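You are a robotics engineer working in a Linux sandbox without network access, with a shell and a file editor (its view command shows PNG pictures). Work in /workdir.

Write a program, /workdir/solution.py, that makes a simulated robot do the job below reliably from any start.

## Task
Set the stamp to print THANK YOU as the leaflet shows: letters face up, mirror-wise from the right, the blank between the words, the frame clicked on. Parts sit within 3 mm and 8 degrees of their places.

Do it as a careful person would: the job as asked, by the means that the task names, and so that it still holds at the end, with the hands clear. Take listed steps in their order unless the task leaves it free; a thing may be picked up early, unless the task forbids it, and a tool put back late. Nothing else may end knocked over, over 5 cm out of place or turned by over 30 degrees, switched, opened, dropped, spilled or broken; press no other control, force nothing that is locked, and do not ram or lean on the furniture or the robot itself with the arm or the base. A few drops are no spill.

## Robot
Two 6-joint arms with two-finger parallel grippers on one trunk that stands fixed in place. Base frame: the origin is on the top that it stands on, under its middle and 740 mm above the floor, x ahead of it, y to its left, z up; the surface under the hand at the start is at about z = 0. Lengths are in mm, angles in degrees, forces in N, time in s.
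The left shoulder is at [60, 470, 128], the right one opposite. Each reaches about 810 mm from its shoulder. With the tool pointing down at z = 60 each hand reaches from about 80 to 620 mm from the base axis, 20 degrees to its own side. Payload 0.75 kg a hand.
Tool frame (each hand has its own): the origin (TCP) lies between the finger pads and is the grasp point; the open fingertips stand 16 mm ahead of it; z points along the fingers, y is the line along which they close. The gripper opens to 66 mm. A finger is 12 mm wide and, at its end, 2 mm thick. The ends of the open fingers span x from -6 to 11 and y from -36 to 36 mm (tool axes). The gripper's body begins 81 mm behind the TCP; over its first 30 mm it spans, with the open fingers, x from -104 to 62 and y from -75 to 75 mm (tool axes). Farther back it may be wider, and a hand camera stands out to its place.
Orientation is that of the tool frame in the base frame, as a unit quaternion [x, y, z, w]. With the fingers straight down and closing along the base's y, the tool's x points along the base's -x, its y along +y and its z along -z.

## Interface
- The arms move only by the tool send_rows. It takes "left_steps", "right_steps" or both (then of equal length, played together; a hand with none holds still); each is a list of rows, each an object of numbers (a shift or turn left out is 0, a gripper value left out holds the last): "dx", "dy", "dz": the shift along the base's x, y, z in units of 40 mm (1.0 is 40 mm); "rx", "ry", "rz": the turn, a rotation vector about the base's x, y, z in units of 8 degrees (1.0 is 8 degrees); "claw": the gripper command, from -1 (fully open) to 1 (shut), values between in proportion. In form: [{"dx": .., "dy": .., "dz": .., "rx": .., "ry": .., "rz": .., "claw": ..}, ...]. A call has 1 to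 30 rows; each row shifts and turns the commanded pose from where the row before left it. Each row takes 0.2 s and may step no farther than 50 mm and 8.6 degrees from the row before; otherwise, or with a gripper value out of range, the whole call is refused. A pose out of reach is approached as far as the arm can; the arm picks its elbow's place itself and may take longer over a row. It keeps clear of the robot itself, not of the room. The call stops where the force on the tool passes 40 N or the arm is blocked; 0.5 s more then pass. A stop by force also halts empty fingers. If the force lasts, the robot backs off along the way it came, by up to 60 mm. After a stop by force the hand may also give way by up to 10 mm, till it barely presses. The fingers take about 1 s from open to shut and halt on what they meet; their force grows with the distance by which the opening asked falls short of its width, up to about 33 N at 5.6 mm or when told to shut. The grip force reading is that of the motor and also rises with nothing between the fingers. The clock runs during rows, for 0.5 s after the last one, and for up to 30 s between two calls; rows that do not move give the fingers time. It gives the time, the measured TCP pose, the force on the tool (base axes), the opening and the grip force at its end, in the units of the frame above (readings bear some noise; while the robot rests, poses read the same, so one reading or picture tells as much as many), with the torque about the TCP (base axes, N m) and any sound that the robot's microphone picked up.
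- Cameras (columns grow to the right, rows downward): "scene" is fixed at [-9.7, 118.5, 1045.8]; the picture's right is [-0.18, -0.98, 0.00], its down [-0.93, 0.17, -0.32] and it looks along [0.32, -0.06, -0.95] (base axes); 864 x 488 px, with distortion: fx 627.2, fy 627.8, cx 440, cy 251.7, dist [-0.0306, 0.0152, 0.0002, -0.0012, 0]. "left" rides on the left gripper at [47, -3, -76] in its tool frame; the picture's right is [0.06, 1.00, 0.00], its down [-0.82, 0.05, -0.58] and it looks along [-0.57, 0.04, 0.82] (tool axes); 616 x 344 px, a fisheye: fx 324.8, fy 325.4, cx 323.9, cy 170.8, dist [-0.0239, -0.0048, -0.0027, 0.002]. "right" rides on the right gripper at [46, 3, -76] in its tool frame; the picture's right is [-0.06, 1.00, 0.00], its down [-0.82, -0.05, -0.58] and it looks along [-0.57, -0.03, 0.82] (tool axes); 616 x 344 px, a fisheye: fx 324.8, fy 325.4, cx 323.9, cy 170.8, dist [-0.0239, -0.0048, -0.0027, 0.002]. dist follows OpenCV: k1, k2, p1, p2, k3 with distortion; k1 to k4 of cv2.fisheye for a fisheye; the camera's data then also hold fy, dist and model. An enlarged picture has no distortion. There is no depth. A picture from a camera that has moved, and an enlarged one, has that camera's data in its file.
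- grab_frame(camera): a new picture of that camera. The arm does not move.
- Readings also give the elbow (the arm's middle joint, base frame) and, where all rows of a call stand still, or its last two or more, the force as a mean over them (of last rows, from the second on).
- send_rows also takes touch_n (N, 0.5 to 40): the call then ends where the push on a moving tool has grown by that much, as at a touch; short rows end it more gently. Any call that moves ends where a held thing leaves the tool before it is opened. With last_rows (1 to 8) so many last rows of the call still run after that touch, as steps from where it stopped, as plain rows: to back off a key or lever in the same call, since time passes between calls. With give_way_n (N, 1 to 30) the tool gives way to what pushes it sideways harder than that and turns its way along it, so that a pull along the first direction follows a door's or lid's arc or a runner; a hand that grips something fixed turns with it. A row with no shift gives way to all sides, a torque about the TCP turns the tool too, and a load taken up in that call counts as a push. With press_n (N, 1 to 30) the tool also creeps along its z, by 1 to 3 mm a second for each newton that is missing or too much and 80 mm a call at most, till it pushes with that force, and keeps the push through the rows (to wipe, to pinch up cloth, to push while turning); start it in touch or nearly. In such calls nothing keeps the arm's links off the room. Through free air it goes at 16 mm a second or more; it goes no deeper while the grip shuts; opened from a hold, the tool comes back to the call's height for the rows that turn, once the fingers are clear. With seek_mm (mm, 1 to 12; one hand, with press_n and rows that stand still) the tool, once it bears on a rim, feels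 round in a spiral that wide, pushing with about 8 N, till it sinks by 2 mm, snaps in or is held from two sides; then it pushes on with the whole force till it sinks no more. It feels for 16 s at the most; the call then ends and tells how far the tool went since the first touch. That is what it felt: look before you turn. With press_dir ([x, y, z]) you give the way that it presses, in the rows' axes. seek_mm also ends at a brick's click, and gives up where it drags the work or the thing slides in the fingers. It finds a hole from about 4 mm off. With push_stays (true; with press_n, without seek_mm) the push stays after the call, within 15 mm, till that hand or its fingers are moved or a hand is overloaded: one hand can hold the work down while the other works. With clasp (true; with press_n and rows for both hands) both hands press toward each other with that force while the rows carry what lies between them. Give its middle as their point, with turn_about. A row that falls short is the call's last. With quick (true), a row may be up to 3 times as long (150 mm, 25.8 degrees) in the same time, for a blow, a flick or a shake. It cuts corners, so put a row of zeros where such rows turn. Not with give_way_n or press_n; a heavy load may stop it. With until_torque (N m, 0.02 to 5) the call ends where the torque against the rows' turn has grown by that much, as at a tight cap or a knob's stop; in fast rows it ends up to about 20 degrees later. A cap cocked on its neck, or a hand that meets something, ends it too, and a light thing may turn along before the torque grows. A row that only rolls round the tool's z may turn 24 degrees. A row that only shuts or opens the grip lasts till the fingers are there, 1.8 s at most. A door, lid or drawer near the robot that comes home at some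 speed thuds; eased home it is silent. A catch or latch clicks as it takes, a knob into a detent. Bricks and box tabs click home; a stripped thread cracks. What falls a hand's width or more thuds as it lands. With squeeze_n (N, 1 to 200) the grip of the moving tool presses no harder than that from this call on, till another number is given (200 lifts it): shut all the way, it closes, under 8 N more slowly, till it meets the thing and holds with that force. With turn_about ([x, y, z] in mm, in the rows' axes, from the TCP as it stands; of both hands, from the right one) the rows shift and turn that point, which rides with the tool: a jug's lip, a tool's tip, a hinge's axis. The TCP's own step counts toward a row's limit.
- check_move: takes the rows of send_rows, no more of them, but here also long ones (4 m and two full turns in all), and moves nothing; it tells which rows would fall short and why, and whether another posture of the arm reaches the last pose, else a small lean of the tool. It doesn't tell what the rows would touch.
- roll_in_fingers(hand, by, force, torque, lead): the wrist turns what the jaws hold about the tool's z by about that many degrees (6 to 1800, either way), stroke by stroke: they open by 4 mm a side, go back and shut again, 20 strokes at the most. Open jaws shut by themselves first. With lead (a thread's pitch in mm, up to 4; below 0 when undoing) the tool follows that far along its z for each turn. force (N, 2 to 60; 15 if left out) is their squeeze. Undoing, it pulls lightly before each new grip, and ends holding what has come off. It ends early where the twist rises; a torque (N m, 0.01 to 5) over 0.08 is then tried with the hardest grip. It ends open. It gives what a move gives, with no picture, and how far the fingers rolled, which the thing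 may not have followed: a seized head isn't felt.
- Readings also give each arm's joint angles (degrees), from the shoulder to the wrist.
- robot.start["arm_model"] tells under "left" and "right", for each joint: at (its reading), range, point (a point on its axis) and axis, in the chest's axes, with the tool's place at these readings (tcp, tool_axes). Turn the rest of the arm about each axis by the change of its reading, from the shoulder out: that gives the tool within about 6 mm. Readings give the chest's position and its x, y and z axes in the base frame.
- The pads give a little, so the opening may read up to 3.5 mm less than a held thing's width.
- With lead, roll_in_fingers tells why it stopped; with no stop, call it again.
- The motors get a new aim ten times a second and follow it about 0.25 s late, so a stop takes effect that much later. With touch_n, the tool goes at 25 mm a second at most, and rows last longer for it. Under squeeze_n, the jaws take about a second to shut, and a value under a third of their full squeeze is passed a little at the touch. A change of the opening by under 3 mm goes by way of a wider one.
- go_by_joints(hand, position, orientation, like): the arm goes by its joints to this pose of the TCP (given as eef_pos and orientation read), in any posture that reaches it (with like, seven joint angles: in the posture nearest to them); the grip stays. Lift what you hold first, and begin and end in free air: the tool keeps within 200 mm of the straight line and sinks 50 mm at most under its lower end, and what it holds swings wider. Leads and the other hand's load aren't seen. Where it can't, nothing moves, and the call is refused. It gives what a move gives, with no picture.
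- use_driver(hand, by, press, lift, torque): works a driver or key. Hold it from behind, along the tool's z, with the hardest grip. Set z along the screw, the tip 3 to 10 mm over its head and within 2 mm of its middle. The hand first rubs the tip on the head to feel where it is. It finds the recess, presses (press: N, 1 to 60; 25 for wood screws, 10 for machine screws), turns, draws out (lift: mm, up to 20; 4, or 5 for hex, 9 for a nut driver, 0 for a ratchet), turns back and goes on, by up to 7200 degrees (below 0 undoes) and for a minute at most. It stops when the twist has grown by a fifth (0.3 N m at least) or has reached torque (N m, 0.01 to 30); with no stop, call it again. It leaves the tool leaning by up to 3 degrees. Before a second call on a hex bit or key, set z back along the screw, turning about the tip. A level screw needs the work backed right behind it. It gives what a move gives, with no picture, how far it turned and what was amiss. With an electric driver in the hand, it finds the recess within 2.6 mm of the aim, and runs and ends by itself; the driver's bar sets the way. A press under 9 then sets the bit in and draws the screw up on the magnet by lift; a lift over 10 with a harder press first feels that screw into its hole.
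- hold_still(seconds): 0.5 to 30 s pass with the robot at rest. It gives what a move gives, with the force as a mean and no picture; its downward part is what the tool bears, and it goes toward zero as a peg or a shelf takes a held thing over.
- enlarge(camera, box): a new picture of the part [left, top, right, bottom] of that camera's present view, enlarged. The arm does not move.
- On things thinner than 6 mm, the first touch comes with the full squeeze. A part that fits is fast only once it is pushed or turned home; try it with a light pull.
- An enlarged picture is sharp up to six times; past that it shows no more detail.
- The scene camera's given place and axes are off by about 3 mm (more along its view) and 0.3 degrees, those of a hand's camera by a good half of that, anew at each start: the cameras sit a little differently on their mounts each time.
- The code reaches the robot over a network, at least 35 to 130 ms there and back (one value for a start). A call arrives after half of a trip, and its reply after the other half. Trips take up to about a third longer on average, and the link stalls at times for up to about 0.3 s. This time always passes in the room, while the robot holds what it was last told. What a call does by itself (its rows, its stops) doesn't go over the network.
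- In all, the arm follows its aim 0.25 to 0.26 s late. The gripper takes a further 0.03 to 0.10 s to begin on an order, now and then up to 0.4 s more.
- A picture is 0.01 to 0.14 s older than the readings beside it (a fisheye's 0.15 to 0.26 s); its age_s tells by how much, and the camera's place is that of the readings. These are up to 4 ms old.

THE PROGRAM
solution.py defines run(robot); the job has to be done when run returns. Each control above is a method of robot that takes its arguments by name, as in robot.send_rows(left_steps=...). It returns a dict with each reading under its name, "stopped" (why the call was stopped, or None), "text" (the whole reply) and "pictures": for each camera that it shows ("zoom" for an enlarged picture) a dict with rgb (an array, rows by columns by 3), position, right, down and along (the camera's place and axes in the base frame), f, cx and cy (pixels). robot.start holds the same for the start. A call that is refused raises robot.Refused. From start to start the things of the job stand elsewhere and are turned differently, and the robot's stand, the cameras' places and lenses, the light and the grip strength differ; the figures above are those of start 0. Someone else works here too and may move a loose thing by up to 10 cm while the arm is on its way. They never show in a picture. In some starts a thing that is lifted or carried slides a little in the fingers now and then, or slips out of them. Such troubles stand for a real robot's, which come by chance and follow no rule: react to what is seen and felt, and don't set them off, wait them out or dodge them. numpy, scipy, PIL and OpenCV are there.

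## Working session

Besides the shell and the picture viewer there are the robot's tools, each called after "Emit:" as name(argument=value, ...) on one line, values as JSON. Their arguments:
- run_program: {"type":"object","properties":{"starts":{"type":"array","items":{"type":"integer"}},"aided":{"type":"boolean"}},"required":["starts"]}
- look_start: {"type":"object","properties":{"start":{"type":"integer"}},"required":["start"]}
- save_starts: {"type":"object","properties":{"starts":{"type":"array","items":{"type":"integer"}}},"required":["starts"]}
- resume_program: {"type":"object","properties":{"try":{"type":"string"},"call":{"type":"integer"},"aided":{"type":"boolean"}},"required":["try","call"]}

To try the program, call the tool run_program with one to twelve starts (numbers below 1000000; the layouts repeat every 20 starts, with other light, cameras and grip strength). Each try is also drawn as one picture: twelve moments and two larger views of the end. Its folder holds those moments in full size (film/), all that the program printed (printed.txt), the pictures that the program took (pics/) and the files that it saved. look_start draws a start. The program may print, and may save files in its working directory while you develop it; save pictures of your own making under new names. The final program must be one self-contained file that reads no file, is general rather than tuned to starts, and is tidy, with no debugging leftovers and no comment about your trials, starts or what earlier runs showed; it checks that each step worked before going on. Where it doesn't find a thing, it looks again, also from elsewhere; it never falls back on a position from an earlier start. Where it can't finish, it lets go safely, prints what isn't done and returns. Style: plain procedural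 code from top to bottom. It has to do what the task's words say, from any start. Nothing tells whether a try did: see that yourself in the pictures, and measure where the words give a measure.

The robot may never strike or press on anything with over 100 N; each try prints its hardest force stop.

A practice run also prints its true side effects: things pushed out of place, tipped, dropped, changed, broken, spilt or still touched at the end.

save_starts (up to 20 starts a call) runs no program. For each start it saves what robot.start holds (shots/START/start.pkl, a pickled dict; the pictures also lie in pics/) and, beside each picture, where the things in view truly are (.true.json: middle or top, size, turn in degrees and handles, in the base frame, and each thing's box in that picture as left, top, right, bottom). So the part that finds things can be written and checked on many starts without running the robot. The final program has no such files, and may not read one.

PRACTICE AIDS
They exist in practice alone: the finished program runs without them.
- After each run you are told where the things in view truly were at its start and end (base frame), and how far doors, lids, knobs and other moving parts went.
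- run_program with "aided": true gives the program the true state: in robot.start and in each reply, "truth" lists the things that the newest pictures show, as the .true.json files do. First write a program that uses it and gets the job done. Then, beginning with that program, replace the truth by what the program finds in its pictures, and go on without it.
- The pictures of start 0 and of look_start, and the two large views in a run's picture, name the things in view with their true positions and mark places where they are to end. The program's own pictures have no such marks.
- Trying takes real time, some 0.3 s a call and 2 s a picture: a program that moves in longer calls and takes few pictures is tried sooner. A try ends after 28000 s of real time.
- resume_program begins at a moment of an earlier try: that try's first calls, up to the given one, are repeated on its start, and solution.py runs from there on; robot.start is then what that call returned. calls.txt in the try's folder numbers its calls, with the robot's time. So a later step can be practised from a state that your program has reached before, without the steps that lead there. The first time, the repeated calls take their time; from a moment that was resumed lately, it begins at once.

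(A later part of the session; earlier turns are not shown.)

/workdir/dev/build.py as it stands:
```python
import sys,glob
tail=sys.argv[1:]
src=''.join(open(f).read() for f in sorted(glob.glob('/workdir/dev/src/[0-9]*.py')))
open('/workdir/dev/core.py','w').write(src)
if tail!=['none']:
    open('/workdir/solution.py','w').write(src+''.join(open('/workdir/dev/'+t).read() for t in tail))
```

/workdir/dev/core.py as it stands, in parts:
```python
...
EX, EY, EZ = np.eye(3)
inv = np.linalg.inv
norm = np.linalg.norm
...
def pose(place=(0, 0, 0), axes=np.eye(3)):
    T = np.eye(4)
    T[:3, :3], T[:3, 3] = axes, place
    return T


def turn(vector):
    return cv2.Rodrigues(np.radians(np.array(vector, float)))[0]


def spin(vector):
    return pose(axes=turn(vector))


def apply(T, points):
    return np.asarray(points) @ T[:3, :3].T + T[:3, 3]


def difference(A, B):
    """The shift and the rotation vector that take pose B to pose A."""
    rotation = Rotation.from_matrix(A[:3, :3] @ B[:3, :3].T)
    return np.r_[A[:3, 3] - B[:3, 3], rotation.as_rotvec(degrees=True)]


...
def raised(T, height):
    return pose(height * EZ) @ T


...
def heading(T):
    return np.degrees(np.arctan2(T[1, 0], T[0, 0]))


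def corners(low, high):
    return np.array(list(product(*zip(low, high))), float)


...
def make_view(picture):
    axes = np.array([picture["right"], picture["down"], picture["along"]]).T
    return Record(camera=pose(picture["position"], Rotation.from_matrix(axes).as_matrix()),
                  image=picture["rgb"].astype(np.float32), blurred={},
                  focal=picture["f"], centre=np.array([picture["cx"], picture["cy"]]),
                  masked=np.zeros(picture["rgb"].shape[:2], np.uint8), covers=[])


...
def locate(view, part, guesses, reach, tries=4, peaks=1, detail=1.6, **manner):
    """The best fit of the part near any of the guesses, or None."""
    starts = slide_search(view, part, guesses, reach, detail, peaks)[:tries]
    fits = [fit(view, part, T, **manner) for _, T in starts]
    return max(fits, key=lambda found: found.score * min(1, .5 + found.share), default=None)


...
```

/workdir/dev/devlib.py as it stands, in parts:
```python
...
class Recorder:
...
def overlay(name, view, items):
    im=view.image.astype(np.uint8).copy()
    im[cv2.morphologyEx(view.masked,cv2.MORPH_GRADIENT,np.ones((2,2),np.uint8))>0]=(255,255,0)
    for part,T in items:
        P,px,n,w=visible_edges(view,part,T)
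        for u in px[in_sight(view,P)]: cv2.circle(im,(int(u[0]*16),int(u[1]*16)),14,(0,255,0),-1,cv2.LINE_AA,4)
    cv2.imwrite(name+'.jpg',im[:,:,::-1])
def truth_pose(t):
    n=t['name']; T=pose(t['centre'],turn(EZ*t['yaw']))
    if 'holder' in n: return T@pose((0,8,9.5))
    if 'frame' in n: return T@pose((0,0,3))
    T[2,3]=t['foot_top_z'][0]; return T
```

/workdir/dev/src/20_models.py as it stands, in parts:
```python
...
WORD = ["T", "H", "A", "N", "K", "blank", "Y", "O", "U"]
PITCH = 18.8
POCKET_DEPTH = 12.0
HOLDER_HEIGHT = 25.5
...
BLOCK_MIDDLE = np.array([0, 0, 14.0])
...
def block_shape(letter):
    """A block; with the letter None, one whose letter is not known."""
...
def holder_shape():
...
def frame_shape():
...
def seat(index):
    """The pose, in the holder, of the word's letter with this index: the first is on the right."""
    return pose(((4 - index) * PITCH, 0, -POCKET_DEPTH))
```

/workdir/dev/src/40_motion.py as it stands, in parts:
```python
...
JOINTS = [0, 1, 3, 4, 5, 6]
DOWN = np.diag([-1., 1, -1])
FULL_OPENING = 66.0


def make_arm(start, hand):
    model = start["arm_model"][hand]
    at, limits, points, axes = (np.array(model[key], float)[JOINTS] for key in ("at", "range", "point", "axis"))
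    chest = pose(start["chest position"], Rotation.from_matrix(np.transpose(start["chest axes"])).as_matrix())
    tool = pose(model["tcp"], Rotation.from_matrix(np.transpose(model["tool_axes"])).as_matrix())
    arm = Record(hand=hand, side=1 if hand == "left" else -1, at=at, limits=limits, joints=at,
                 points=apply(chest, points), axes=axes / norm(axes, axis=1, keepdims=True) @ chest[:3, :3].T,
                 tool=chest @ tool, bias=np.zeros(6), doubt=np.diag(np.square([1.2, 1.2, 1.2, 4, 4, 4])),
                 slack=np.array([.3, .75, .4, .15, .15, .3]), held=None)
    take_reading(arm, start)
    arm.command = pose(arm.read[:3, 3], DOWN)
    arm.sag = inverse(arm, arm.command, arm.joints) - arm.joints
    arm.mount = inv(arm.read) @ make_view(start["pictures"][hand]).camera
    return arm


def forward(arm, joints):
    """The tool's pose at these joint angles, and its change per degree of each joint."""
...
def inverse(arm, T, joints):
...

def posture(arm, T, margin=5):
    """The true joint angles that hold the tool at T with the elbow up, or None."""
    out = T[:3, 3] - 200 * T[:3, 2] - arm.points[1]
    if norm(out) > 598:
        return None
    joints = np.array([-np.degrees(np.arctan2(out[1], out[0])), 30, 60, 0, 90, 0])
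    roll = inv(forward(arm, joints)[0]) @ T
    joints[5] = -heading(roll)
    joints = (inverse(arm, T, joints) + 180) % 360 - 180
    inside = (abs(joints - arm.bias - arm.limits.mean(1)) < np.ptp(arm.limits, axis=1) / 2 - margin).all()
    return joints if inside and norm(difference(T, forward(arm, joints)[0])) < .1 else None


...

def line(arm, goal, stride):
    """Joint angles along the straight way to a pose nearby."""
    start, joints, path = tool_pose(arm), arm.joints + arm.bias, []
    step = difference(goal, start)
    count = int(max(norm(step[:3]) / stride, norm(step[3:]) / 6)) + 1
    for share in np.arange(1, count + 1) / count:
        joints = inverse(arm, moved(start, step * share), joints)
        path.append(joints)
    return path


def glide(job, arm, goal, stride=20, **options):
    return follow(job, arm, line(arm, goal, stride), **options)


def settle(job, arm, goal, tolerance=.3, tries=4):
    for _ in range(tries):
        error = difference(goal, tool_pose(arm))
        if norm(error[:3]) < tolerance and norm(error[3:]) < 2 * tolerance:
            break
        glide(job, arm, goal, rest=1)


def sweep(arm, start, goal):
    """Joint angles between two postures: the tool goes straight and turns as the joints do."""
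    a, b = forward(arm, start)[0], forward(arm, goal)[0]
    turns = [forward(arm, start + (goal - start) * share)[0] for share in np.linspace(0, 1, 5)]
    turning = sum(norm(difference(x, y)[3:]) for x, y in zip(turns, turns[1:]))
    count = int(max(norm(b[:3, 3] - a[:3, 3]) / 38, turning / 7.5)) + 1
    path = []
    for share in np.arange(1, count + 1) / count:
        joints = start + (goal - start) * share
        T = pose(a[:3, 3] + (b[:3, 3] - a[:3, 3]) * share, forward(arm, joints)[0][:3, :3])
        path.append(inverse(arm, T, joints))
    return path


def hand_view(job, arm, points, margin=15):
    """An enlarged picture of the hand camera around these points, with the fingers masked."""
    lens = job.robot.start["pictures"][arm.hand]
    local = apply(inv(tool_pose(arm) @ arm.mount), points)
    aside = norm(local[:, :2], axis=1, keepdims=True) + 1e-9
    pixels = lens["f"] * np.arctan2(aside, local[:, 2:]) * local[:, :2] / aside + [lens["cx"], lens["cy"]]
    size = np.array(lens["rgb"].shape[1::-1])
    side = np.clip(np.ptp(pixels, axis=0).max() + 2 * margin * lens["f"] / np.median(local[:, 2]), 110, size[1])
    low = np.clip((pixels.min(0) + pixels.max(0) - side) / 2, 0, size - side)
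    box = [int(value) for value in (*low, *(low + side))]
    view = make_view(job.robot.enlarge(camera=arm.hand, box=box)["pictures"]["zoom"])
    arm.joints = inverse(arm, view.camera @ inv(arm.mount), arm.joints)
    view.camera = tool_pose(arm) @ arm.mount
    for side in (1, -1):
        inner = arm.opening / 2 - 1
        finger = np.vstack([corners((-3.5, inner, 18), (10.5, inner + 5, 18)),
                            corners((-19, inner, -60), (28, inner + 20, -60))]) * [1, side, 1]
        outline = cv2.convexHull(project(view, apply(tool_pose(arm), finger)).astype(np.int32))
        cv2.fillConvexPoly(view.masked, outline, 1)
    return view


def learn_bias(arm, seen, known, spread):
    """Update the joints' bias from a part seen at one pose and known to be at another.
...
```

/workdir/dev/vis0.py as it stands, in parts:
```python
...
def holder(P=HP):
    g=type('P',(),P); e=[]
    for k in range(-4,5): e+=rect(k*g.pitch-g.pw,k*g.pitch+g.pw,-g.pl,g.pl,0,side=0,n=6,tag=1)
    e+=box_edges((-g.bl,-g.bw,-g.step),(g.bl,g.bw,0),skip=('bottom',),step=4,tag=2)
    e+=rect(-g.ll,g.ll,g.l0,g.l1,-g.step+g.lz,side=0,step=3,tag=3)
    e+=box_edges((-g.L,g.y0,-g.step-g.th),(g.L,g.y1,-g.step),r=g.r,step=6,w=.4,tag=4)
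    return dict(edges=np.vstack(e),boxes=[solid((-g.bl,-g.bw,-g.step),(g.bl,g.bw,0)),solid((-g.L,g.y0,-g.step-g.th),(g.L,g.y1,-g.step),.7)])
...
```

View /workdir/v/a.png

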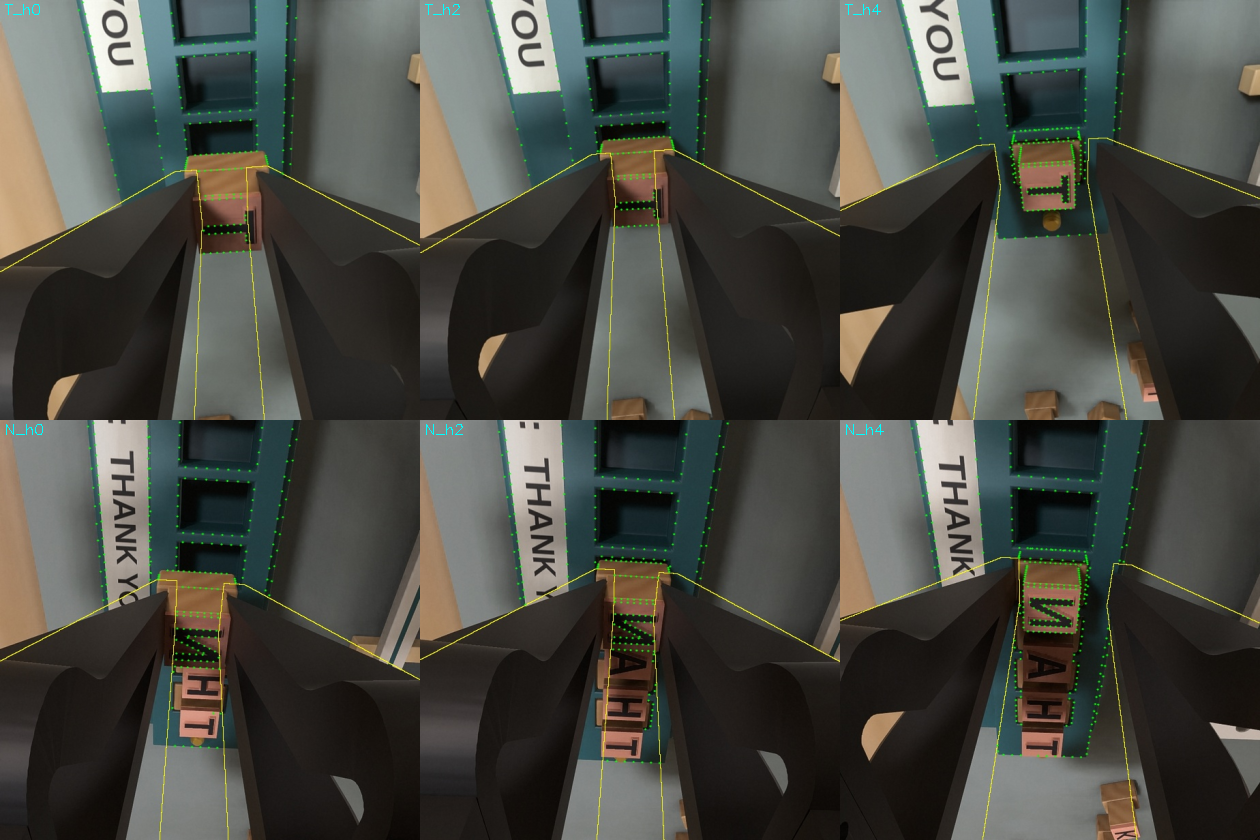

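```bash
cd /workdir; python - <<'E'
import re
p='dev/src/20_models.py'; s=open(p).read()
s=s.replace("POCKET_DEPTH = 12.0","POCKET_DEPTH = 10.1")
open(p,'w').write(s)
p='dev/src/40_motion.py'; s=open(p).read()
s=s.replace('''                 slack=np.array([.3, .75, .4, .15, .15, .3]), held=None)
    take_reading(arm, start)
    arm.command = pose(arm.read[:3, 3], DOWN)
    arm.sag = inverse(arm, arm.command, arm.joints) - arm.joints
    arm.mount = inv(arm.read) @ make_view(start["pictures"][hand]).camera
    return arm
''','''                 sag=np.array([0, -1, -.5, 0, -.15, 0]), slack=np.array([.33, .65, .5, .1, .15, .25]), held=None)
    take_reading(arm, start)
    arm.mount = inv(forward(arm, arm.joints)[0]) @ make_view(start["pictures"][hand]).camera
    return arm
''')
s=s.replace("at=at, limits=limits, joints=at,","at=at, limits=limits,")
a=s.index('def posture'); b=s.index('def line(')
s=s[:a]+'''def wrist(T):
    return T[:3, 3] - WRIST_TO_TOOL * T[:3, 2]


def stretch(arm, T):
    return norm(wrist(T) - arm.points[1])


def posture(arm, T, margin=0):
    """The true joint angles that hold the tool at T with the elbow up, or None."""
    if stretch(arm, T) > LONGEST_STRETCH:
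        return None
    out = wrist(T) - arm.points[1]
    joints = np.array([-np.degrees(np.arctan2(out[1], out[0])), 30, 60, 0, 90, 0])
    joints[5] = -heading(inv(forward(arm, joints)[0]) @ T)
    joints = (inverse(arm, T, joints) + 180) % 360 - 180
    inside = (abs(joints - arm.bias - arm.limits.mean(1)) < np.ptp(arm.limits, axis=1) / 2 - margin).all()
    return joints if inside and norm(difference(T, forward(arm, joints)[0])) < .1 else None


def take_reading(arm, reply):
    """The joint angles are rounded more coarsely than the tool's place, which refines them."""
    joints = np.array(reply[arm.hand + "_joint angles"])[JOINTS]
    T, slopes = forward(arm, joints)
    arm.joints = joints + np.linalg.pinv(slopes[:3]) @ (reply[arm.hand + "_eef_pos"] - T[:3, 3])
    arm.opening = reply[arm.hand + "_gripper_width"]
    arm.force = np.array(reply[arm.hand + "_wrist_force"])


def tool_pose(arm):
    return forward(arm, arm.joints + arm.bias)[0]


def go_home(job, arm):
    """Go out of the scene camera's view by an absolute order, which makes the commanded pose known."""
    arm.command = home(arm)
    quaternion = Rotation.from_matrix(arm.command[:3, :3]).as_quat()
    take_reading(arm, job.robot.go_by_joints(hand=arm.hand, position=arm.command[:3, 3].tolist(),
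                                             orientation=quaternion.tolist()))


def home(arm):
    return pose(arm.points[1] + [220, 20 * arm.side, 130], DOWN)


def send(job, arm, aims, opening=None, rest=0, **options):
    """Command these poses one after the other, then rest for some rows."""
    rows = []
    for aim in aims:
        step = difference(aim, arm.command)
        count = int(max(norm(step[:3]) / 49, norm(step[3:]) / 8.4)) + 1
        rows += [step / count / [40, 40, 40, 8, 8, 8]] * count
        arm.command = aim
    rows = [dict(zip(("dx", "dy", "dz", "rx", "ry", "rz"), map(float, row))) for row in rows + [np.zeros(6)] * rest]
    if opening is not None:
        rows[0]["claw"] = float(1 - 2 * opening / FULL_OPENING)
    for first in range(0, len(rows), 30):
        reply = job.robot.send_rows(**{arm.hand + "_steps": rows[first:first + 30]}, **options)
        take_reading(arm, reply)
        if reply["stopped"]:
            arm.command = forward(arm, arm.joints)[0]
            break
    return reply


def follow(job, arm, path, free=True, **options):
    """Lead the joints through these true angles; in free air, learn how they trail."""
    joints, way, aims = arm.joints, np.zeros(6), []
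    before, lead = joints, inverse(arm, arm.command, joints) - joints
    for target in path:
        target = target - arm.bias
        moving = abs(target - joints) > .02
        way = np.where(moving, np.sign(target - joints), way)
        lead = np.where(moving, arm.sag + way * arm.slack, lead)
        joints = np.where(moving, target, joints)
        aims.append(forward(arm, joints + lead)[0])
    reply = send(job, arm, aims, **options)
    if free and not reply["stopped"]:
        short = np.clip(joints - arm.joints, -.5, .5) * abs(way)
        arm.sag = arm.sag + .4 * short
        arm.slack = np.clip(arm.slack + .2 * way * short, .05, 1.2)
    job.trace.append((arm.hand, before, joints, lead, way, arm.joints, reply["time_s"], free))
    return reply


'''+s[b:]
s=s.replace("FULL_OPENING = 66.0\n","FULL_OPENING = 66.0\nWRIST_TO_TOOL = 199.7\nLONGEST_STRETCH = 597.0\n")
a=s.index('def settle'); b=s.index('def sweep(')
s=s[:a]+'''def steer(job, arm, goals, **options):
    """Bring the held part to these poses by turning the wrist, which has little slack, and sinking."""
    tool, joints, path = tool_pose(arm), arm.joints + arm.bias, []
    for goal in goals:
        pivot = pose(wrist(tool))
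        twist = difference(goal, tool @ arm.held)[5]
        tool = pivot @ spin(twist * EZ) @ inv(pivot) @ tool
        place = (tool @ arm.held)[:3, 3]
        tilt = np.degrees(np.cross(EZ, goal[:3, 3] - place) / (place[2] - pivot[2, 3]))
        tool = pivot @ spin(tilt) @ inv(pivot) @ tool
        tool = raised(tool, goal[2, 3] - (tool @ arm.held)[2, 3])
        joints = inverse(arm, tool, joints)
        path.append(joints)
    return follow(job, arm, path, **options)


'''+s[b:]
s=s.replace("inner = arm.opening / 2 - 1\n","inner = arm.opening / 2 + 1\n")
s=s.replace('''        finger = np.vstack([corners((-3.5, inner, 18), (10.5, inner + 5, 18)),
                            corners((-19, inner, -60), (28, inner + 20, -60))]) * [1, side, 1]''','''        finger = np.vstack([corners((-2.5, inner, 16), (9.5, inner + 3, 16)),
                            corners((-19, inner + 2, -60), (28, inner + 30, -60))]) * [1, side, 1]''')
open(p,'w').write(s)
E
cat > dev/x4.py <<'E'
def grip(flip,pitch):
    return pose((0,0,21),turn(EZ*flip)@turn(EY*pitch)@DOWN)@pose((-2.5,0,-10.5))
def travel(job,arm,goal,z=115,**kw):
    now=tool_pose(arm); q=arm.joints+arm.bias; path=[]
    if now[2,3]<z-10:
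        path=line(arm,raised(now,z-now[2,3]),30); q=path[-1]
    top=raised(goal,max(0,z-goal[2,3])); q1=posture(arm,top,0)
    if q1 is None: q1=posture(arm,goal,0)
    path+=sweep(arm,q,q1)+sweep(arm,q1,posture(arm,goal,0))
    return follow(job,arm,path,**kw)
def park(job,arm): travel(job,arm,home(arm))
def run(robot):
    robot=Recorder(robot)
    job=Record(robot=robot,trace=[],arms={h:make_arm(robot.start,h) for h in('left','right')})
    try: work(job)
    except Exception: traceback.print_exc()
    pickle.dump((robot.log,job.trace),open('log.pkl','wb'))
def extra(r): return [l for l in r['text'].split('\n') if not l.startswith(('left_','right_','time_s','chest','left j','right j'))]
def look(job,arm,part,S,pts,seated,name,first=False):
    v=hand_view(job,arm,pts,25); tool=tool_pose(arm)
    fb=locate(v,part,[tool@arm.held],5)
    v.covers=[(part,fb.pose)]+[(block_shape(WORD[j]),job.holder@seat(j)) for j in seated]
    fh=locate(v,holder_shape(),[job.holder@spin(EZ*a) for a in ((-3,0,3) if first else (0,))],8 if first else 3,peaks=2)
    overlay(name,v,[(part,fb.pose),(holder_shape(),fh.pose)])
    e=difference(inv(fh.pose@S)@fb.pose,np.eye(4))
    print(f' {name} sc {fb.score:.2f} {fh.score:.2f} hold',difference(fh.pose,job.holder),'in seat',e,'F',arm.force)
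    arm.held=inv(tool)@fb.pose; job.holder=fh.pose
    return e
def work(job):
    robot=job.robot
    for a in job.arms.values(): go_home(job,a)
    truth={t['name']:t for t in robot.start['truth']}
    truth.update({t['name']:t for t in robot.grab_frame(camera='scene')['truth']})
    print([(t['centre'],t['size']) for t in robot.grab_frame(camera='right')['truth'] if 'basket' in t['name']])
    job.holder=truth_pose(truth['letter holder']); last=None; seated=[]
    for i,L in enumerate(WORD):
        if L not in 'TAblankU': continue
        t=truth['blank spacer block' if L=='blank' else f'letter {L.lower()} block']
        if t['tilt']: continue
        B=truth_pose(t); opts=[]
        for arm,flip,pitch in product(job.arms.values(),(0,180),(0,-12,12,-24,24)):
            G=grip(flip,pitch); Ts=[B@G,raised(B@G,60),job.holder@seat(i)@G,raised(job.holder@seat(i)@G,60)]
            if any(posture(arm,T,12) is None for T in Ts): continue
            P=apply(B@G,[[-104,0,-95],[62,0,-80],[0,75,-90],[0,-75,-90]])
            if (P[:,0]>470+.36*P[:,2]).any() or norm(P[:,:2],axis=1).min()<70: continue
            opts.append((abs(pitch)+max(0,max(stretch(arm,T) for T in Ts)-540),flip,pitch,arm.hand))
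        if not opts: print(L,'skip'); continue
        _,flip,pitch,h=min(opts); arm=job.arms[h]; G=grip(flip,pitch)
        if last is not None and last is not arm: park(job,last)
        last=arm; part=block_shape(L)
        print('==',L,h,flip,pitch)
        travel(job,arm,B@G@pose((5,0,-60)),opening=30,rest=1)
        v=hand_view(job,arm,apply(B,[BLOCK_MIDDLE]),40)
        f=locate(v,part,[B@spin(EZ*a) for a in(-8,0,8)],28)
        B=learn_bias(arm,f.pose,B,(2,2,1.5,.4,.4,1.5))
        glide(job,arm,B@G@pose((0,0,-20)),rest=1)
        glide(job,arm,B@G,stride=8,rest=1); print(' grip err',difference(B@G,tool_pose(arm)))
        r=send(job,arm,[],opening=0,rest=4)
        arm.held=inv(tool_pose(arm))@B; S=seat(i)
        travel(job,arm,raised(job.holder@S@inv(arm.held),35),rest=2)
        pts=lambda:np.vstack([apply(tool_pose(arm)@arm.held,[[0,0,0],[0,0,29]]),apply(job.holder@S,[[-30,0,12],[30,0,12]])])
        e=look(job,arm,part,S,pts(),seated,L+'0',True)
        glide(job,arm,job.holder@S@pose((0,0,16.5))@inv(arm.held),stride=8,rest=2)
        e=look(job,arm,part,S,pts(),seated,L+'1')
        if norm(e[:2])>.8:
            steer(job,arm,[job.holder@S@pose((0,0,13))],rest=2); e=look(job,arm,part,S,pts(),seated,L+'2')
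        r=steer(job,arm,[job.holder@S@pose((0,0,z)) for z in(11.5,8.5,5.5,2)],rest=2,free=False)
        e=look(job,arm,part,S,pts(),seated,L+'3')
        send(job,arm,[],opening=30,rest=2)
        glide(job,arm,tool_pose(arm)@pose((0,0,-35)))
        seated.append(i)
    arm=job.arms['right']
    if last is not None and last is not arm: park(job,last)
    F=truth_pose(truth['retaining frame']); part=frame_shape()
    G=pose((0,0,-5.5),DOWN)@pose((-2.5,0,-16))
    F=min([F,F@spin(180*EZ)],key=lambda F:abs(posture(arm,F@G)[5]) if posture(arm,F@G) is not None else 999)
    travel(job,arm,F@G@pose((0,0,-55)),opening=60,rest=1)
    v=hand_view(job,arm,apply(F,corners((-104,-20,0),(104,20,0))),20)
    f=locate(v,part,[F@spin(EZ*a) for a in(-3,0,3)],20,peaks=2); overlay('F0',v,[(part,f.pose)]); print('frame',f.score,difference(f.pose,F))
    F=learn_bias(arm,f.pose,F,(2,2,1.5,.4,.4,1.5))
    glide(job,arm,F@G@pose((0,0,-18)),rest=2)
    v=hand_view(job,arm,apply(F,corners((-104,-20,0),(104,20,0))),20)
    f=locate(v,part,[F],5); overlay('F1',v,[(part,f.pose)]); print('frame',f.score,difference(f.pose,F)); F=f.pose
    glide(job,arm,F@G,stride=6,rest=1); print(' grip err',difference(F@G,tool_pose(arm)))
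    r=send(job,arm,[],opening=0,rest=5); print(arm.opening,r['right_grip_force'])
    arm.held=inv(tool_pose(arm))@F
    S=min([pose((0,0,6)),pose((0,0,6))@spin(180*EZ)],key=lambda S:abs(posture(arm,job.holder@S@G)[5]) if posture(arm,job.holder@S@G) is not None else 999)
    travel(job,arm,raised(job.holder@S@inv(arm.held),40),rest=2)
    pts=lambda:apply(job.holder,corners((-104,-20,0),(104,20,20)))
    e=look(job,arm,part,S,pts(),seated,'Fa',True)
    glide(job,arm,job.holder@S@pose((0,0,25))@inv(arm.held),stride=8,rest=2)
    e=look(job,arm,part,S,pts(),seated,'Fb')
    for zs,n in(((21,),'Fc'),((18,15,11),'Fd'),((7,4),'Fe'),((0,-3),'Ff'),((-8,-13),'Fg')):
        r=steer(job,arm,[job.holder@S@pose((0,0,z)) for z in zs],rest=2,free=zs[-1]>20); print(extra(r))
        e=look(job,arm,part,S,pts(),seated,n)
    r=glide(job,arm,tool_pose(arm),rest=1,free=False)
    r=send(job,arm,[],opening=58,rest=3); print(extra(r))
    F=tool_pose(arm)@arm.held
    glide(job,arm,tool_pose(arm)@pose((0,0,-35)),rest=2); arm.held=inv(tool_pose(arm))@F
    e=look(job,arm,part,S,pts(),seated,'Fh')
    for x in (0,):
        T=job.holder@S@pose((x,0,0),DOWN)@pose((-2.5,0,-16))
        glide(job,arm,raised(T,4),opening=26,rest=1,stride=10)
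        for n in (8,16,25):
            r=send(job,arm,[],rest=8,press_n=n); print('press',n,difference(tool_pose(arm),T),arm.force,r['stopped'],extra(r))
        arm.command=forward(arm,arm.joints)[0]
        glide(job,arm,raised(T,35),rest=2,free=False); print(difference(tool_pose(arm),raised(T,35)))
    arm.held=inv(tool_pose(arm))@job.holder@S
    e=look(job,arm,part,S,pts(),seated,'Fi')
    park(job,arm); go_home(job,arm)
    arm=job.arms['left']; sc=robot.start['pictures']['scene']
    if sc['along'][2]<-.9:
      for R in (turn(EZ*-45)@np.array([[0,0,1.],[1,0,0],[0,1,0]]),turn(EZ*-45)@np.array([[0,0,1.],[0,1,0],[-1,0,0]])):
        r=robot.go_by_joints(hand='left',position=[400,130,260],orientation=Rotation.from_matrix(R).as_quat().tolist()); take_reading(arm,r)
        P=apply(tool_pose(arm),corners((-120,-90,-240),(80,90,30))); X=(P-sc['position'])@np.array([sc['right'],sc['down'],sc['along']]).T
        px=sc['f']*X[:,:2]/X[:,2:]+[sc['cx'],sc['cy']]
        robot.enlarge(camera='scene',box=[int(x) for x in np.clip(np.r_[px.min(0),px.max(0)],0,[864,488,864,488])])
        print('side',tool_pose(arm).round(3).tolist())
E
python dev/build.py devlib.py x4.py; python - <<'E'
import pickle
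print([(s,round(pickle.load(open(f'shots/{s}/start.pkl','rb'))['pictures']['scene']['along'][2],2)) for s in range(20)])
E
```

```text
[(0, np.float64(-0.95)), (1, np.float64(-0.99)), (2, np.float64(-0.59)), (3, np.float64(-0.26)), (4, np.float64(-0.98)), (5, np.float64(-0.93)), (6, np.float64(-0.73)), (7, np.float64(-0.94)), (8, np.float64(-0.94)), (9, np.float64(-0.91)), (10, np.float64(-0.98)), (11, np.float64(-0.96)), (12, np.float64(-0.92)), (13, np.float64(-0.97)), (14, np.float64(-0.96)), (15, np.float64(-0.92)), (16, np.float64(-0.94)), (17, np.float64(-0.93)), (18, np.float64(-0.73)), (19, np.float64(-0.94))]
```

Emit:
run_program(starts=[6,0,1], aided=true)

```text
start 6: the program ran to its end; ended at 128 s after 94 calls; force stops 0; side effects: none; picture: runs/009_start6/film.png
truly, at the start (base frame, mm): letter holder middle [282.0, -25.0, 25.0], turned -90.0 degrees; letter t block middle [161.0, -58.0, 15.0], turned -11.0 degrees; letter h block middle [123.0, 84.0, 15.0], turned 177.0 degrees; letter a block middle [452.0, -189.0, 24.0], turned -117.0 degrees; letter n block middle [450.0, 97.0, 24.0], turned -163.0 degrees; letter k block middle [339.0, -196.0, 24.0], turned 110.0 degrees; blank spacer block middle [370.0, 306.0, 13.0], turned -90.0 degrees; letter y block middle [151.0, -5.0, 15.0], turned -156.0 degrees; letter o block middle [317.0, -305.0, 24.0], turned -29.0 degrees; letter u block middle [111.0, -9.0, 15.0], turned -147.0 degrees; retaining frame middle [385.0, -25.0, 20.0], turned -90.0 degrees; stamp project board middle [340.0, -25.0, 9.0], turned -90.0 degrees; letter l block middle [340.0, -235.0, 24.0], turned 94.0 degrees; letter s block middle [275.0, 235.0, 24.0], turned -99.0 degrees; letter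 e block middle [275.0, -285.0, 24.0], turned -84.0 degrees; stamp leaflet middle [590.0, 82.0, 133.0], turned -93.0 degrees
truly, at the end (base frame, mm): letter holder middle [283.0, -25.0, 25.0], turned -90.0 degrees; letter t block middle [291.0, -100.0, 38.0], turned -90.0 degrees; letter h block middle [123.0, 84.0, 15.0], turned 177.0 degrees; letter a block middle [291.0, -62.0, 38.0], turned -90.0 degrees; letter n block middle [450.0, 97.0, 24.0], turned -163.0 degrees; letter k block middle [339.0, -196.0, 24.0], turned 110.0 degrees; blank spacer block middle [291.0, -6.0, 36.0], turned -90.0 degrees; letter y block middle [151.0, -5.0, 15.0], turned -156.0 degrees; letter o block middle [317.0, -305.0, 24.0], turned -29.0 degrees; letter u block middle [291.0, 50.0, 38.0], turned -90.0 degrees; retaining frame middle [291.0, -25.0, 38.0], turned -90.0 degrees; teal t-shirt middle [360.0, -528.0, 36.0], its own corners (two of the hem, then the upper outer ends) [[355.0, -449.0, 5.0], [363.0, -521.0, 5.0], [261.0, -577.0, 5.0], [436.0, -473.0, 5.0]], the middle of its top edge [336.0, -612.0, 9.0], 20% lying open; shirt basket middle [350.0, -525.0, 25.0], turned -180.0 degrees; letter e block middle [275.0, -285.0, 24.0], turned -84.0 degrees; letter l block middle [340.0, -235.0, 24.0], turned 94.0 degrees; letter s block middle [275.0, 235.0, 24.0], turned -99.0 degrees
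.6 -0.1  0.2  0. ] F [0.9 0.8 2.8]
 A3 sc 0.84 0.80 hold [-0.1 -0.7  0.1  0.2  0.1 -0.1] in seat [-0.5  0.6  3.4  0.7  0.4  0. ] F [1.2 0.5 2.7]
== blank left 0 -12
 grip err [-0.  -0.7 -0.5 -0.1  0.2  0.1]
 blank0 sc 0.82 0.87 hold [ 2.9  1.3 -0.3  0.5 -0.6 -0.7] in seat [ 2.4 -4.3 30.1 -0.6  0.9  0. ] F [-0.5 -1.7  2.1]
 blank1 sc 0.85 0.91 hold [-0.3 -0.4 -0.2 -0.   0.  -0. ] in seat [-1.   0.7 16.2 -0.  -0.1  0.1] F [ 3.6 -7.4  0.8]
 blank2 sc 0.86 0.90 hold [ 0.2  0.1  0.1  0.   0.  -0. ] in seat [-0.8 -0.4 11.  -0.5 -0.1  0. ] F [0.2 1.1 0.4]
 blank3 sc 0.71 0.90 hold [ 0.2 -0.6  0.1 -0.1 -0.  -0. ] in seat [-2.6  0.   4.7 -0.7  1.7 -0.4] F [-0.1  0.4  4.1]
== U left 0 0
 grip err [ 0.1  0.8 -0.1  0.   0.1  0.2]
 U0 sc 0.87 0.87 hold [-3.3 -1.6 -0.7 -0.1  0.1  0.4] in seat [-2.7  5.2 33.2  0.2 -0.  -1. ] F [ 0.5 -1.2  1.9]
 U1 sc 0.87 0.87 hold [ 0.   0.   0.2 -0.  -0.2 -0. ] in seat [ 0.5  0.2 15.8 -0.6 -0.  -0.2] F [0.6 0.5 3. ]
 U3 sc 0.87 0.87 hold [ 0.   0.   0.1 -0.1 -0.  -0. ] in seat [ 0.4  0.5 11.8 -0.3 -0.1  0.2] F [ 0.7  2.1 15.3]
frame 0.9318408605536361 [-0.1  0.4 -2.5  0.1  0.7  0.5]
frame 0.873737087031549 [-0.3  0.5  0.9 -0.2  0.1  0.1]
 grip err [ 1.   0.8  2.9  0.4 -0.3 -0.1]
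38.7 33.2
 Fa sc 0.83 0.73 hold [-3.6 -0.7  4.9 -1.7 -1.8  0.8] in seat [-0.3 -0.8 31.2  1.9 -1.5 -0. ] F [2.4 3.1 1.6]
 Fb sc 0.86 0.77 hold [ 0.5  1.  -2.1  0.7 -1.7 -0.1] in seat [-0.5 -0.4 30.4  1.6  0.5  0.1] F [-0.2  0.2  1.4]
[]
 Fc sc 0.86 0.79 hold [ 0.6  0.4 -1.4  1.3  1.9 -0.3] in seat [ 0.6  1.2 22.8 -0.3  1.7  0.5] F [0.6 1.4 2.2]
[]
 Fd sc 0.86 0.89 hold [ 1.1  0.4  0.1 -0.1  1.5 -0.1] in seat [ 1.4  0.3 17.5 -2.7  0.7 -0.1] F [0.  0.4 9.3]
[]
 Fe sc 0.86 0.85 hold [ 0.1 -0.2  0.4 -0.1  0.1  0. ] in seat [ 0.5  0.1  6.5 -2.9  0.7  0. ] F [0.4 0.6 8. ]
[]
 Ff sc 0.85 0.86 hold [ 0.2  0.2 -0.1  0.1  0.7 -0. ] in seat [ 1.3  0.4  6.6 -3.8  0.7  0.1] F [ 0.9 -0.9 16.1]
[]
 Fg sc 0.85 0.79 hold [-1.9  0.1  0.6 -0.5 -0.3  0.1] in seat [ 1.  -1.5  6.  -3.7 -0.3 -0.2] F [-2.3 -5.8 24.9]
[]
 Fh sc 0.93 0.64 hold [ 1.9 -0.5  1.2 -0.9  3.1  0.1] in seat [-0.2 -0.1  0.5 -3.1 -0.8 -0.1] F [-0.7 -1.1 -4.1]
press 8 [ 1.2  4.1  1.2  0.9 -0.7 -0.2] [ 0.2  1.6 11. ] None ['heard: snap']
press 16 [ 1.3  4.3  1.1  1.4 -1.  -0.2] [-0.3  0.1 18.2] None []
press 25 [ 1.6  4.5  1.1  2.  -1.3 -0.3] [-2.5 -4.2 28.1] None []
[ -1.7  -3.7 -21.4  -0.7   1.    0.2]
 Fi sc 0.80 0.77 hold [ 2.6  1.   0.9 -0.5 -1.1  0.2] in seat [ 0.4  1.6 -1.4 -1.7 -1.2 -0.2] F [-1.8 -1.1 -3.3]

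start 0: the program ran to its end; ended at 167 s after 105 calls; force stops 0; side effects: none; picture: runs/009_start0/film.png
truly, at the start (base frame, mm): letter holder middle [239.0, -110.0, 25.0], turned -7.0 degrees; letter t block middle [463.0, -369.0, 15.0], turned -177.0 degrees; letter h block middle [311.0, 344.0, 15.0], turned 133.0 degrees; letter a block middle [433.0, -15.0, 24.0], turned -4.0 degrees; letter n block middle [317.0, 85.0, 24.0], turned -31.0 degrees; letter k block middle [356.0, -318.0, 24.0], turned -60.0 degrees; blank spacer block middle [280.0, 16.0, 22.0], turned -100.0 degrees; letter y block middle [482.0, -88.0, 7.0], turned 157.0 degrees; letter o block middle [459.0, 20.0, 24.0], turned 100.0 degrees; letter u block middle [237.0, 192.0, 24.0], turned -34.0 degrees; retaining frame middle [385.0, -25.0, 20.0], turned -90.0 degrees; letter s block middle [275.0, 235.0, 24.0], turned -99.0 degrees; stamp project board middle [340.0, -25.0, 9.0], turned -90.0 degrees; letter l block middle [340.0, -235.0, 24.0], turned 94.0 degrees; letter e block middle [275.0, -285.0, 24.0], turned -84.0 degrees; stamp leaflet middle [618.0, -96.0, 133.0], turned -89.0 degrees
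truly, at the end (base frame, mm): letter holder middle [241.0, -107.0, 25.0], turned -7.0 degrees; letter t block middle [316.0, -108.0, 38.0], turned -7.0 degrees; letter h block middle [311.0, 344.0, 15.0], turned 133.0 degrees; letter a block middle [279.0, -104.0, 38.0], turned -7.0 degrees; letter n block middle [317.0, 85.0, 24.0], turned -31.0 degrees; letter k block middle [356.0, -318.0, 24.0], turned -60.0 degrees; blank spacer block middle [223.0, -97.0, 36.0], turned -7.0 degrees; letter y block middle [482.0, -88.0, 7.0], turned 157.0 degrees; letter o block middle [459.0, 21.0, 24.0], turned 100.0 degrees; letter u block middle [167.0, -91.0, 38.0], turned -7.0 degrees; retaining frame middle [242.0, -99.0, 38.0], turned 173.0 degrees; teal t-shirt middle [360.0, -528.0, 36.0], its own corners (two of the hem, then the upper outer ends) [[355.0, -449.0, 5.0], [363.0, -521.0, 5.0], [261.0, -577.0, 5.0], [436.0, -473.0, 5.0]], the middle of its top edge [336.0, -612.0, 9.0], 20% lying open; shirt basket middle [350.0, -525.0, 25.0], turned -180.0 degrees; letter s block middle [275.0, 235.0, 24.0], turned -99.0 degrees; stamp project board middle [340.0, -25.0, 9.0], turned -90.0 degrees; letter e block middle [275.0, -285.0, 24.0], turned -84.0 degrees
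0.1 -0.2  0. ] in seat [ 0.9  0.3 16.6  0.1  0.1  0. ] F [1.2 0.8 2.5]
 blank2 sc 0.79 0.75 hold [ 0.1 -0.   0.1  0.1  0.1 -0. ] in seat [-0.3  0.5 13.7  0.1 -0.3  0.4] F [1.6 1.2 2.8]
 blank3 sc 0.64 0.78 hold [ 0.3  0.   0.3  0.1  0.1 -0. ] in seat [-1.7 -0.1  3.2 -0.4  0.7 -0.3] F [0.9 0.7 2.5]
== U left 180 24
 grip err [-0.7  0.4  1.1  0.2 -0.2 -0.5]
 U0 sc 0.91 0.84 hold [ 1.5  0.2 -6.3 -0.1 -0.3  0.2] in seat [-3.2 -0.6 38.   1.   0.1  0.1] F [ 0.6 -2.5  2.4]
 U1 sc 0.89 0.78 hold [ 0.   0.4 -0.1 -0.   0.2 -0. ] in seat [-0.3 -2.5 19.8  0.8 -0.6 -0.3] F [ 0.  -5.9  1.6]
 U2 sc 0.95 0.80 hold [-1.5  0.1  1.  -0.  -2.9 -0. ] in seat [ 2.5  0.4 13.   4.   1.5 -0.3] F [-0.4 -0.3  3. ]
 U3 sc 0.93 0.82 hold [-0.2  0.3  0.7 -0.  -1.4  1.3] in seat [ 0.8  1.9  1.5  4.1  3.5 -0.7] F [-2.2  1.   5. ]
frame 0.9090264046769634 [ 0.3  0.9 -1.7  0.2  0.8  0.1]
frame 0.846538041403259 [ 0.1  0.2  0.8 -0.  -0.  -0. ]
 grip err [-1.2  0.7  0.1  0.1 -0.1  0.2]
38.8 32.7
 Fa sc 0.76 0.66 hold [ 1.2 -3.1  4.4  2.1  3.5 -0.3] in seat [-1.4  3.  37.1 -1.9 -3.7  0.4] F [0.2 0.7 1.4]
 Fb sc 0.78 0.75 hold [-0.5  0.4  0.4  0.7  1.  -0.1] in seat [ 0.7  0.1 24.5 -0.8 -1.3  0.1] F [-1.1  0.9  1.8]
[]
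 Fc sc 0.77 0.71 hold [-2.9  0.6  0.5 -0.4 -0.   0.1] in seat [ 2.4 -0.6 20.   0.  -0.7 -0. ] F [ 0.4  0.7 -0.2]
[]
 Fd sc 0.78 0.69 hold [ 3.3  0.6 -0.1 -2.  -0.7  0.3] in seat [-1.7 -0.9 13.4  2.7 -2.2 -0.6] F [-0.3  0.5  3.9]
[]
 Fe sc 0.81 0.65 hold [-1.  -1.5  0.  -0.7 -2.1 -0.2] in seat [-0.3  1.7  6.4  4.1 -2.4  0.2] F [-0.5  1.4  6.2]
[]
 Ff sc 0.80 0.62 hold [-0.9  0.1 -0.9 -0.3  0.2 -0.2] in seat [ 2.   1.8  6.3  4.3 -0.5  0.2] F [ 0.1 -1.3 16.7]
[]
 Fg sc 0.81 0.57 hold [-0.4  0.7  0.2 -0.2 -0.3 -0.1] in seat [ 2.6  1.6  6.3  5.3 -0.2  0.2] F [-3.5 -7.5 34.7]
[]
 Fh sc 0.83 0.84 hold [ 2.4  3.1  0.9 -0.4  2.8 -0.2] in seat [ 6.2 -0.6  0.5  1.5 -0.9  0.1] F [-1.  -0.3 -3. ]
press 8 [ 1.1  4.8  3.5  0.8 -0.5  0.2] [-0.8 -2.1 12. ] None ['heard: snap']
press 16 [ 1.3  5.2  3.4  1.  -0.6  0.1] [-2.2 -4.6 17.3] None []
press 25 [ 1.4  5.6  3.5  1.4 -0.8  0.1] [-3.3 -8.6 27.2] None []
[ -1.4   0.8 -12.5  -0.2   0.2   0. ]
 Fi sc 0.87 0.79 hold [ 1.1  1.7 -0.  -0.7 -0.5 -0.2] in seat [-0.6 -1.1  0.2  2.1 -0.  -0. ] F [-0.6  0.2 -3.7]
side [[0.704, 0.008, 0.71, 401.994], [0.71, -0.012, -0.704, 130.985], [0.003, 1.0, -0.014, 248.377], [0.0, 0.0, 0.0, 1.0]]
side [[-0.0, 0.707, 0.707, 401.153], [0.02, 0.707, -0.707, 130.67], [-1.0, 0.014, -0.014, 247.784], [0.0, 0.0, 0.0, 1.0]]

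start 1: the program ran to its end; ended at 151 s after 102 calls; force stops 0; side effects: none; picture: runs/009_start1/film.png
truly, at the start (base frame, mm): letter holder middle [192.0, 35.0, 23.0], turned 21.0 degrees; letter t block middle [159.0, -288.0, 15.0], turned -122.0 degrees; letter h block middle [299.0, 152.0, 24.0], turned -168.0 degrees; letter a block middle [149.0, -73.0, 15.0], turned 24.0 degrees; letter n block middle [374.0, 156.0, 24.0], turned 142.0 degrees; letter k block middle [429.0, -238.0, 24.0], turned 175.0 degrees; blank spacer block middle [228.0, 226.0, 22.0], turned 43.0 degrees; letter y block middle [281.0, -117.0, 24.0], turned 171.0 degrees; letter o block middle [234.0, -185.0, 24.0], turned -62.0 degrees; letter u block middle [417.0, 241.0, 24.0], turned -129.0 degrees; retaining frame middle [385.0, -25.0, 20.0], turned -90.0 degrees; stamp project board middle [340.0, -25.0, 9.0], turned -90.0 degrees; letter s block middle [275.0, 235.0, 24.0], turned -99.0 degrees; letter l block middle [340.0, -235.0, 24.0], turned 94.0 degrees; letter e block middle [275.0, -285.0, 24.0], turned -84.0 degrees; stamp leaflet middle [601.0, 71.0, 133.0], turned -92.0 degrees
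truly, at the end (base frame, mm): letter holder middle [187.0, 60.0, 23.0], turned 21.0 degrees; letter t block middle [254.0, 93.0, 40.0], turned 21.0 degrees; letter h block middle [299.0, 152.0, 24.0], turned -168.0 degrees; letter a block middle [219.0, 80.0, 37.0], turned 22.0 degrees; letter n block middle [374.0, 156.0, 24.0], turned 142.0 degrees; letter k block middle [429.0, -238.0, 24.0], turned 175.0 degrees; blank spacer block middle [166.0, 61.0, 33.0], turned 21.0 degrees; letter y block middle [281.0, -117.0, 24.0], turned 171.0 degrees; letter o block middle [234.0, -185.0, 24.0], turned -62.0 degrees; letter u block middle [113.0, 40.0, 31.0], turned 21.0 degrees; retaining frame middle [377.0, -25.0, 20.0], turned -86.0 degrees; teal t-shirt middle [359.0, -528.0, 36.0], its own corners (two of the hem, then the upper outer ends) [[355.0, -449.0, 5.0], [363.0, -521.0, 5.0], [261.0, -577.0, 5.0], [436.0, -473.0, 5.0]], the middle of its top edge [336.0, -612.0, 9.0], 20% lying open; shirt basket middle [350.0, -525.0, 25.0], turned -180.0 degrees; stamp leaflet middle [601.0, 71.0, 133.0], turned -92.0 degrees; letter s block middle [275.0, 235.0, 24.0], turned -99.0 degrees; stamp project board middle [340.0, -25.0, 9.0], turned -90.0 degrees
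7  0.2  0.4 -0. ] in seat [ 0.3 -0.8 14.  -0.2 -0.1  0.1] F [-1.2  0.8  1.9]
 blank2 sc 0.85 0.85 hold [-0.1 -0.4 -0.   0.1  0.   0. ] in seat [-0.2 -0.2 12.7 -0.1 -0.2 -0. ] F [-0.3 -0.8  2.1]
 blank3 sc 0.75 0.83 hold [-0.   0.3  0.4  0.1  0.  -0. ] in seat [-0.5 -0.5  0.5  0.   1.8 -0.2] F [-0.4  0.5  2.8]
== U left 0 0
 grip err [ 0.2  0.8 -0.3  0.2  0.1  0.4]
 U0 sc 0.84 0.84 hold [-2.9  1.7 -0.2 -0.1 -0.9 -0. ] in seat [ 5.2 -3.6 32.8  0.4  1.4 -0.7] F [ 0.5 -0.4  2. ]
 U1 sc 0.85 0.84 hold [-0.1  0.4 -0.1 -0.   0.1 -0. ] in seat [ 0.5 -0.6 16.6  0.1 -0.  -0.1] F [ 0.1 -0.3  1.4]
 U2 sc 0.86 0.85 hold [-0.2 -0.3  0.   0.3  0.1  0. ] in seat [-0.6 -0.1 12.7  0.   0.   0. ] F [0.8 0.5 1.1]
 U3 sc 0.72 0.82 hold [ 0.4  0.   0.   0.  -0.1 -0. ] in seat [-1.4  0.3  1.5  0.5  0.5  0.4] F [0.4 0.8 1. ]
frame 0.931593331639224 [ 2.  -0.7 -5.3  0.3 -0.5  0.2]
frame 0.8477306759953969 [-0.5  0.3  3.  -0.1 -0.  -0.1]
 grip err [-0.1  0.3  1.4  0.1 -0.1  0. ]
39.0 25.1
 Fa sc 0.13 0.73 hold [  7.2 -11.9   0.    0.1  -0.5  -0.1] in seat [117.8 -91.6  52.2   1.9   1.8  48.7] F [-4.3 -8.8 -1.6]
 Fb sc 0.51 0.47 hold [ 1.3  0.7  0.8  0.9 -0.3 -1. ] in seat [ 5.7  0.  30.8  1.9 -0.1  1.2] F [0.9 2.  2.1]
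[]
 Fc sc 0.52 0.45 hold [-0.2  0.2 -0.2  0.6  0.7  0.6] in seat [11.7  0.5 29.   3.1 -0.2  0.7] F [0.3 1.7 2. ]
[]
 Fd sc 0.49 0.43 hold [-3.  -0.3  0.1 -0.3  0.5  0.1] in seat [ 6.  -1.5 20.5  4.9  1.   0.7] F [-0.5  0.5  1.4]
[]
 Fe sc 0.34 0.47 hold [ 2.7  0.2  0.5  1.2  0.1 -1. ] in seat [6.4 4.2 5.3 4.8 0.9 1. ] F [-0.6 -2.4  2.3]
[]
 Ff sc 0.30 0.44 hold [ 0.4 -2.1 -1.5  2.4  0.5  0.4] in seat [ 5.6 -2.5  7.7  2.5  1.9 -0.9] F [ 0.2 -2.6  6.3]
[]
 Fg sc 0.39 0.52 hold [-0.   1.5  0.6 -0.4  1.   1. ] in seat [-2.  -0.5  6.9  4.7  0.4  0.2] F [-0.4 -5.3 19.5]
[]
 Fh sc 0.38 0.34 hold [-0.1  0.8 -1.2 -0.4  1.   0.1] in seat [ 0.3 -1.2  0.5  6.4 -4.1 -0.2] F [ 1.2  2.4 -2.4]
press 8 [ 0.8  3.3 -2.7  0.7 -0.9  0. ] [-1.5 -2.9 10.6] None []
press 16 [ 0.8  4.1 -3.1  1.  -0.9  0.1] [-1.7 -4.7 16.3] None []
press 25 [ 0.9  5.2 -3.   1.5 -1.   0.2] [ -3.8 -11.2  26.3] None []
[  1.2  -1.9 -23.   -0.8   1.   -0.3]
 Fi sc 0.45 0.32 hold [-0.3  1.1 -0.6 -0.1 -0.4  0.4] in seat [-7.7 -1.9 -4.7 -0.3 -2.4 -0.6] F [-0.3  0.2 -3.4]
side [[0.739, -0.024, 0.673, 386.73], [0.673, -0.005, -0.739, 121.153], [0.022, 1.0, 0.012, 257.94], [0.0, 0.0, 0.0, 1.0]]
side [[0.034, 0.739, 0.673, 385.726], [0.012, 0.673, -0.739, 120.708], [-0.999, 0.033, 0.014, 257.464], [0.0, 0.0, 0.0, 1.0]]
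```

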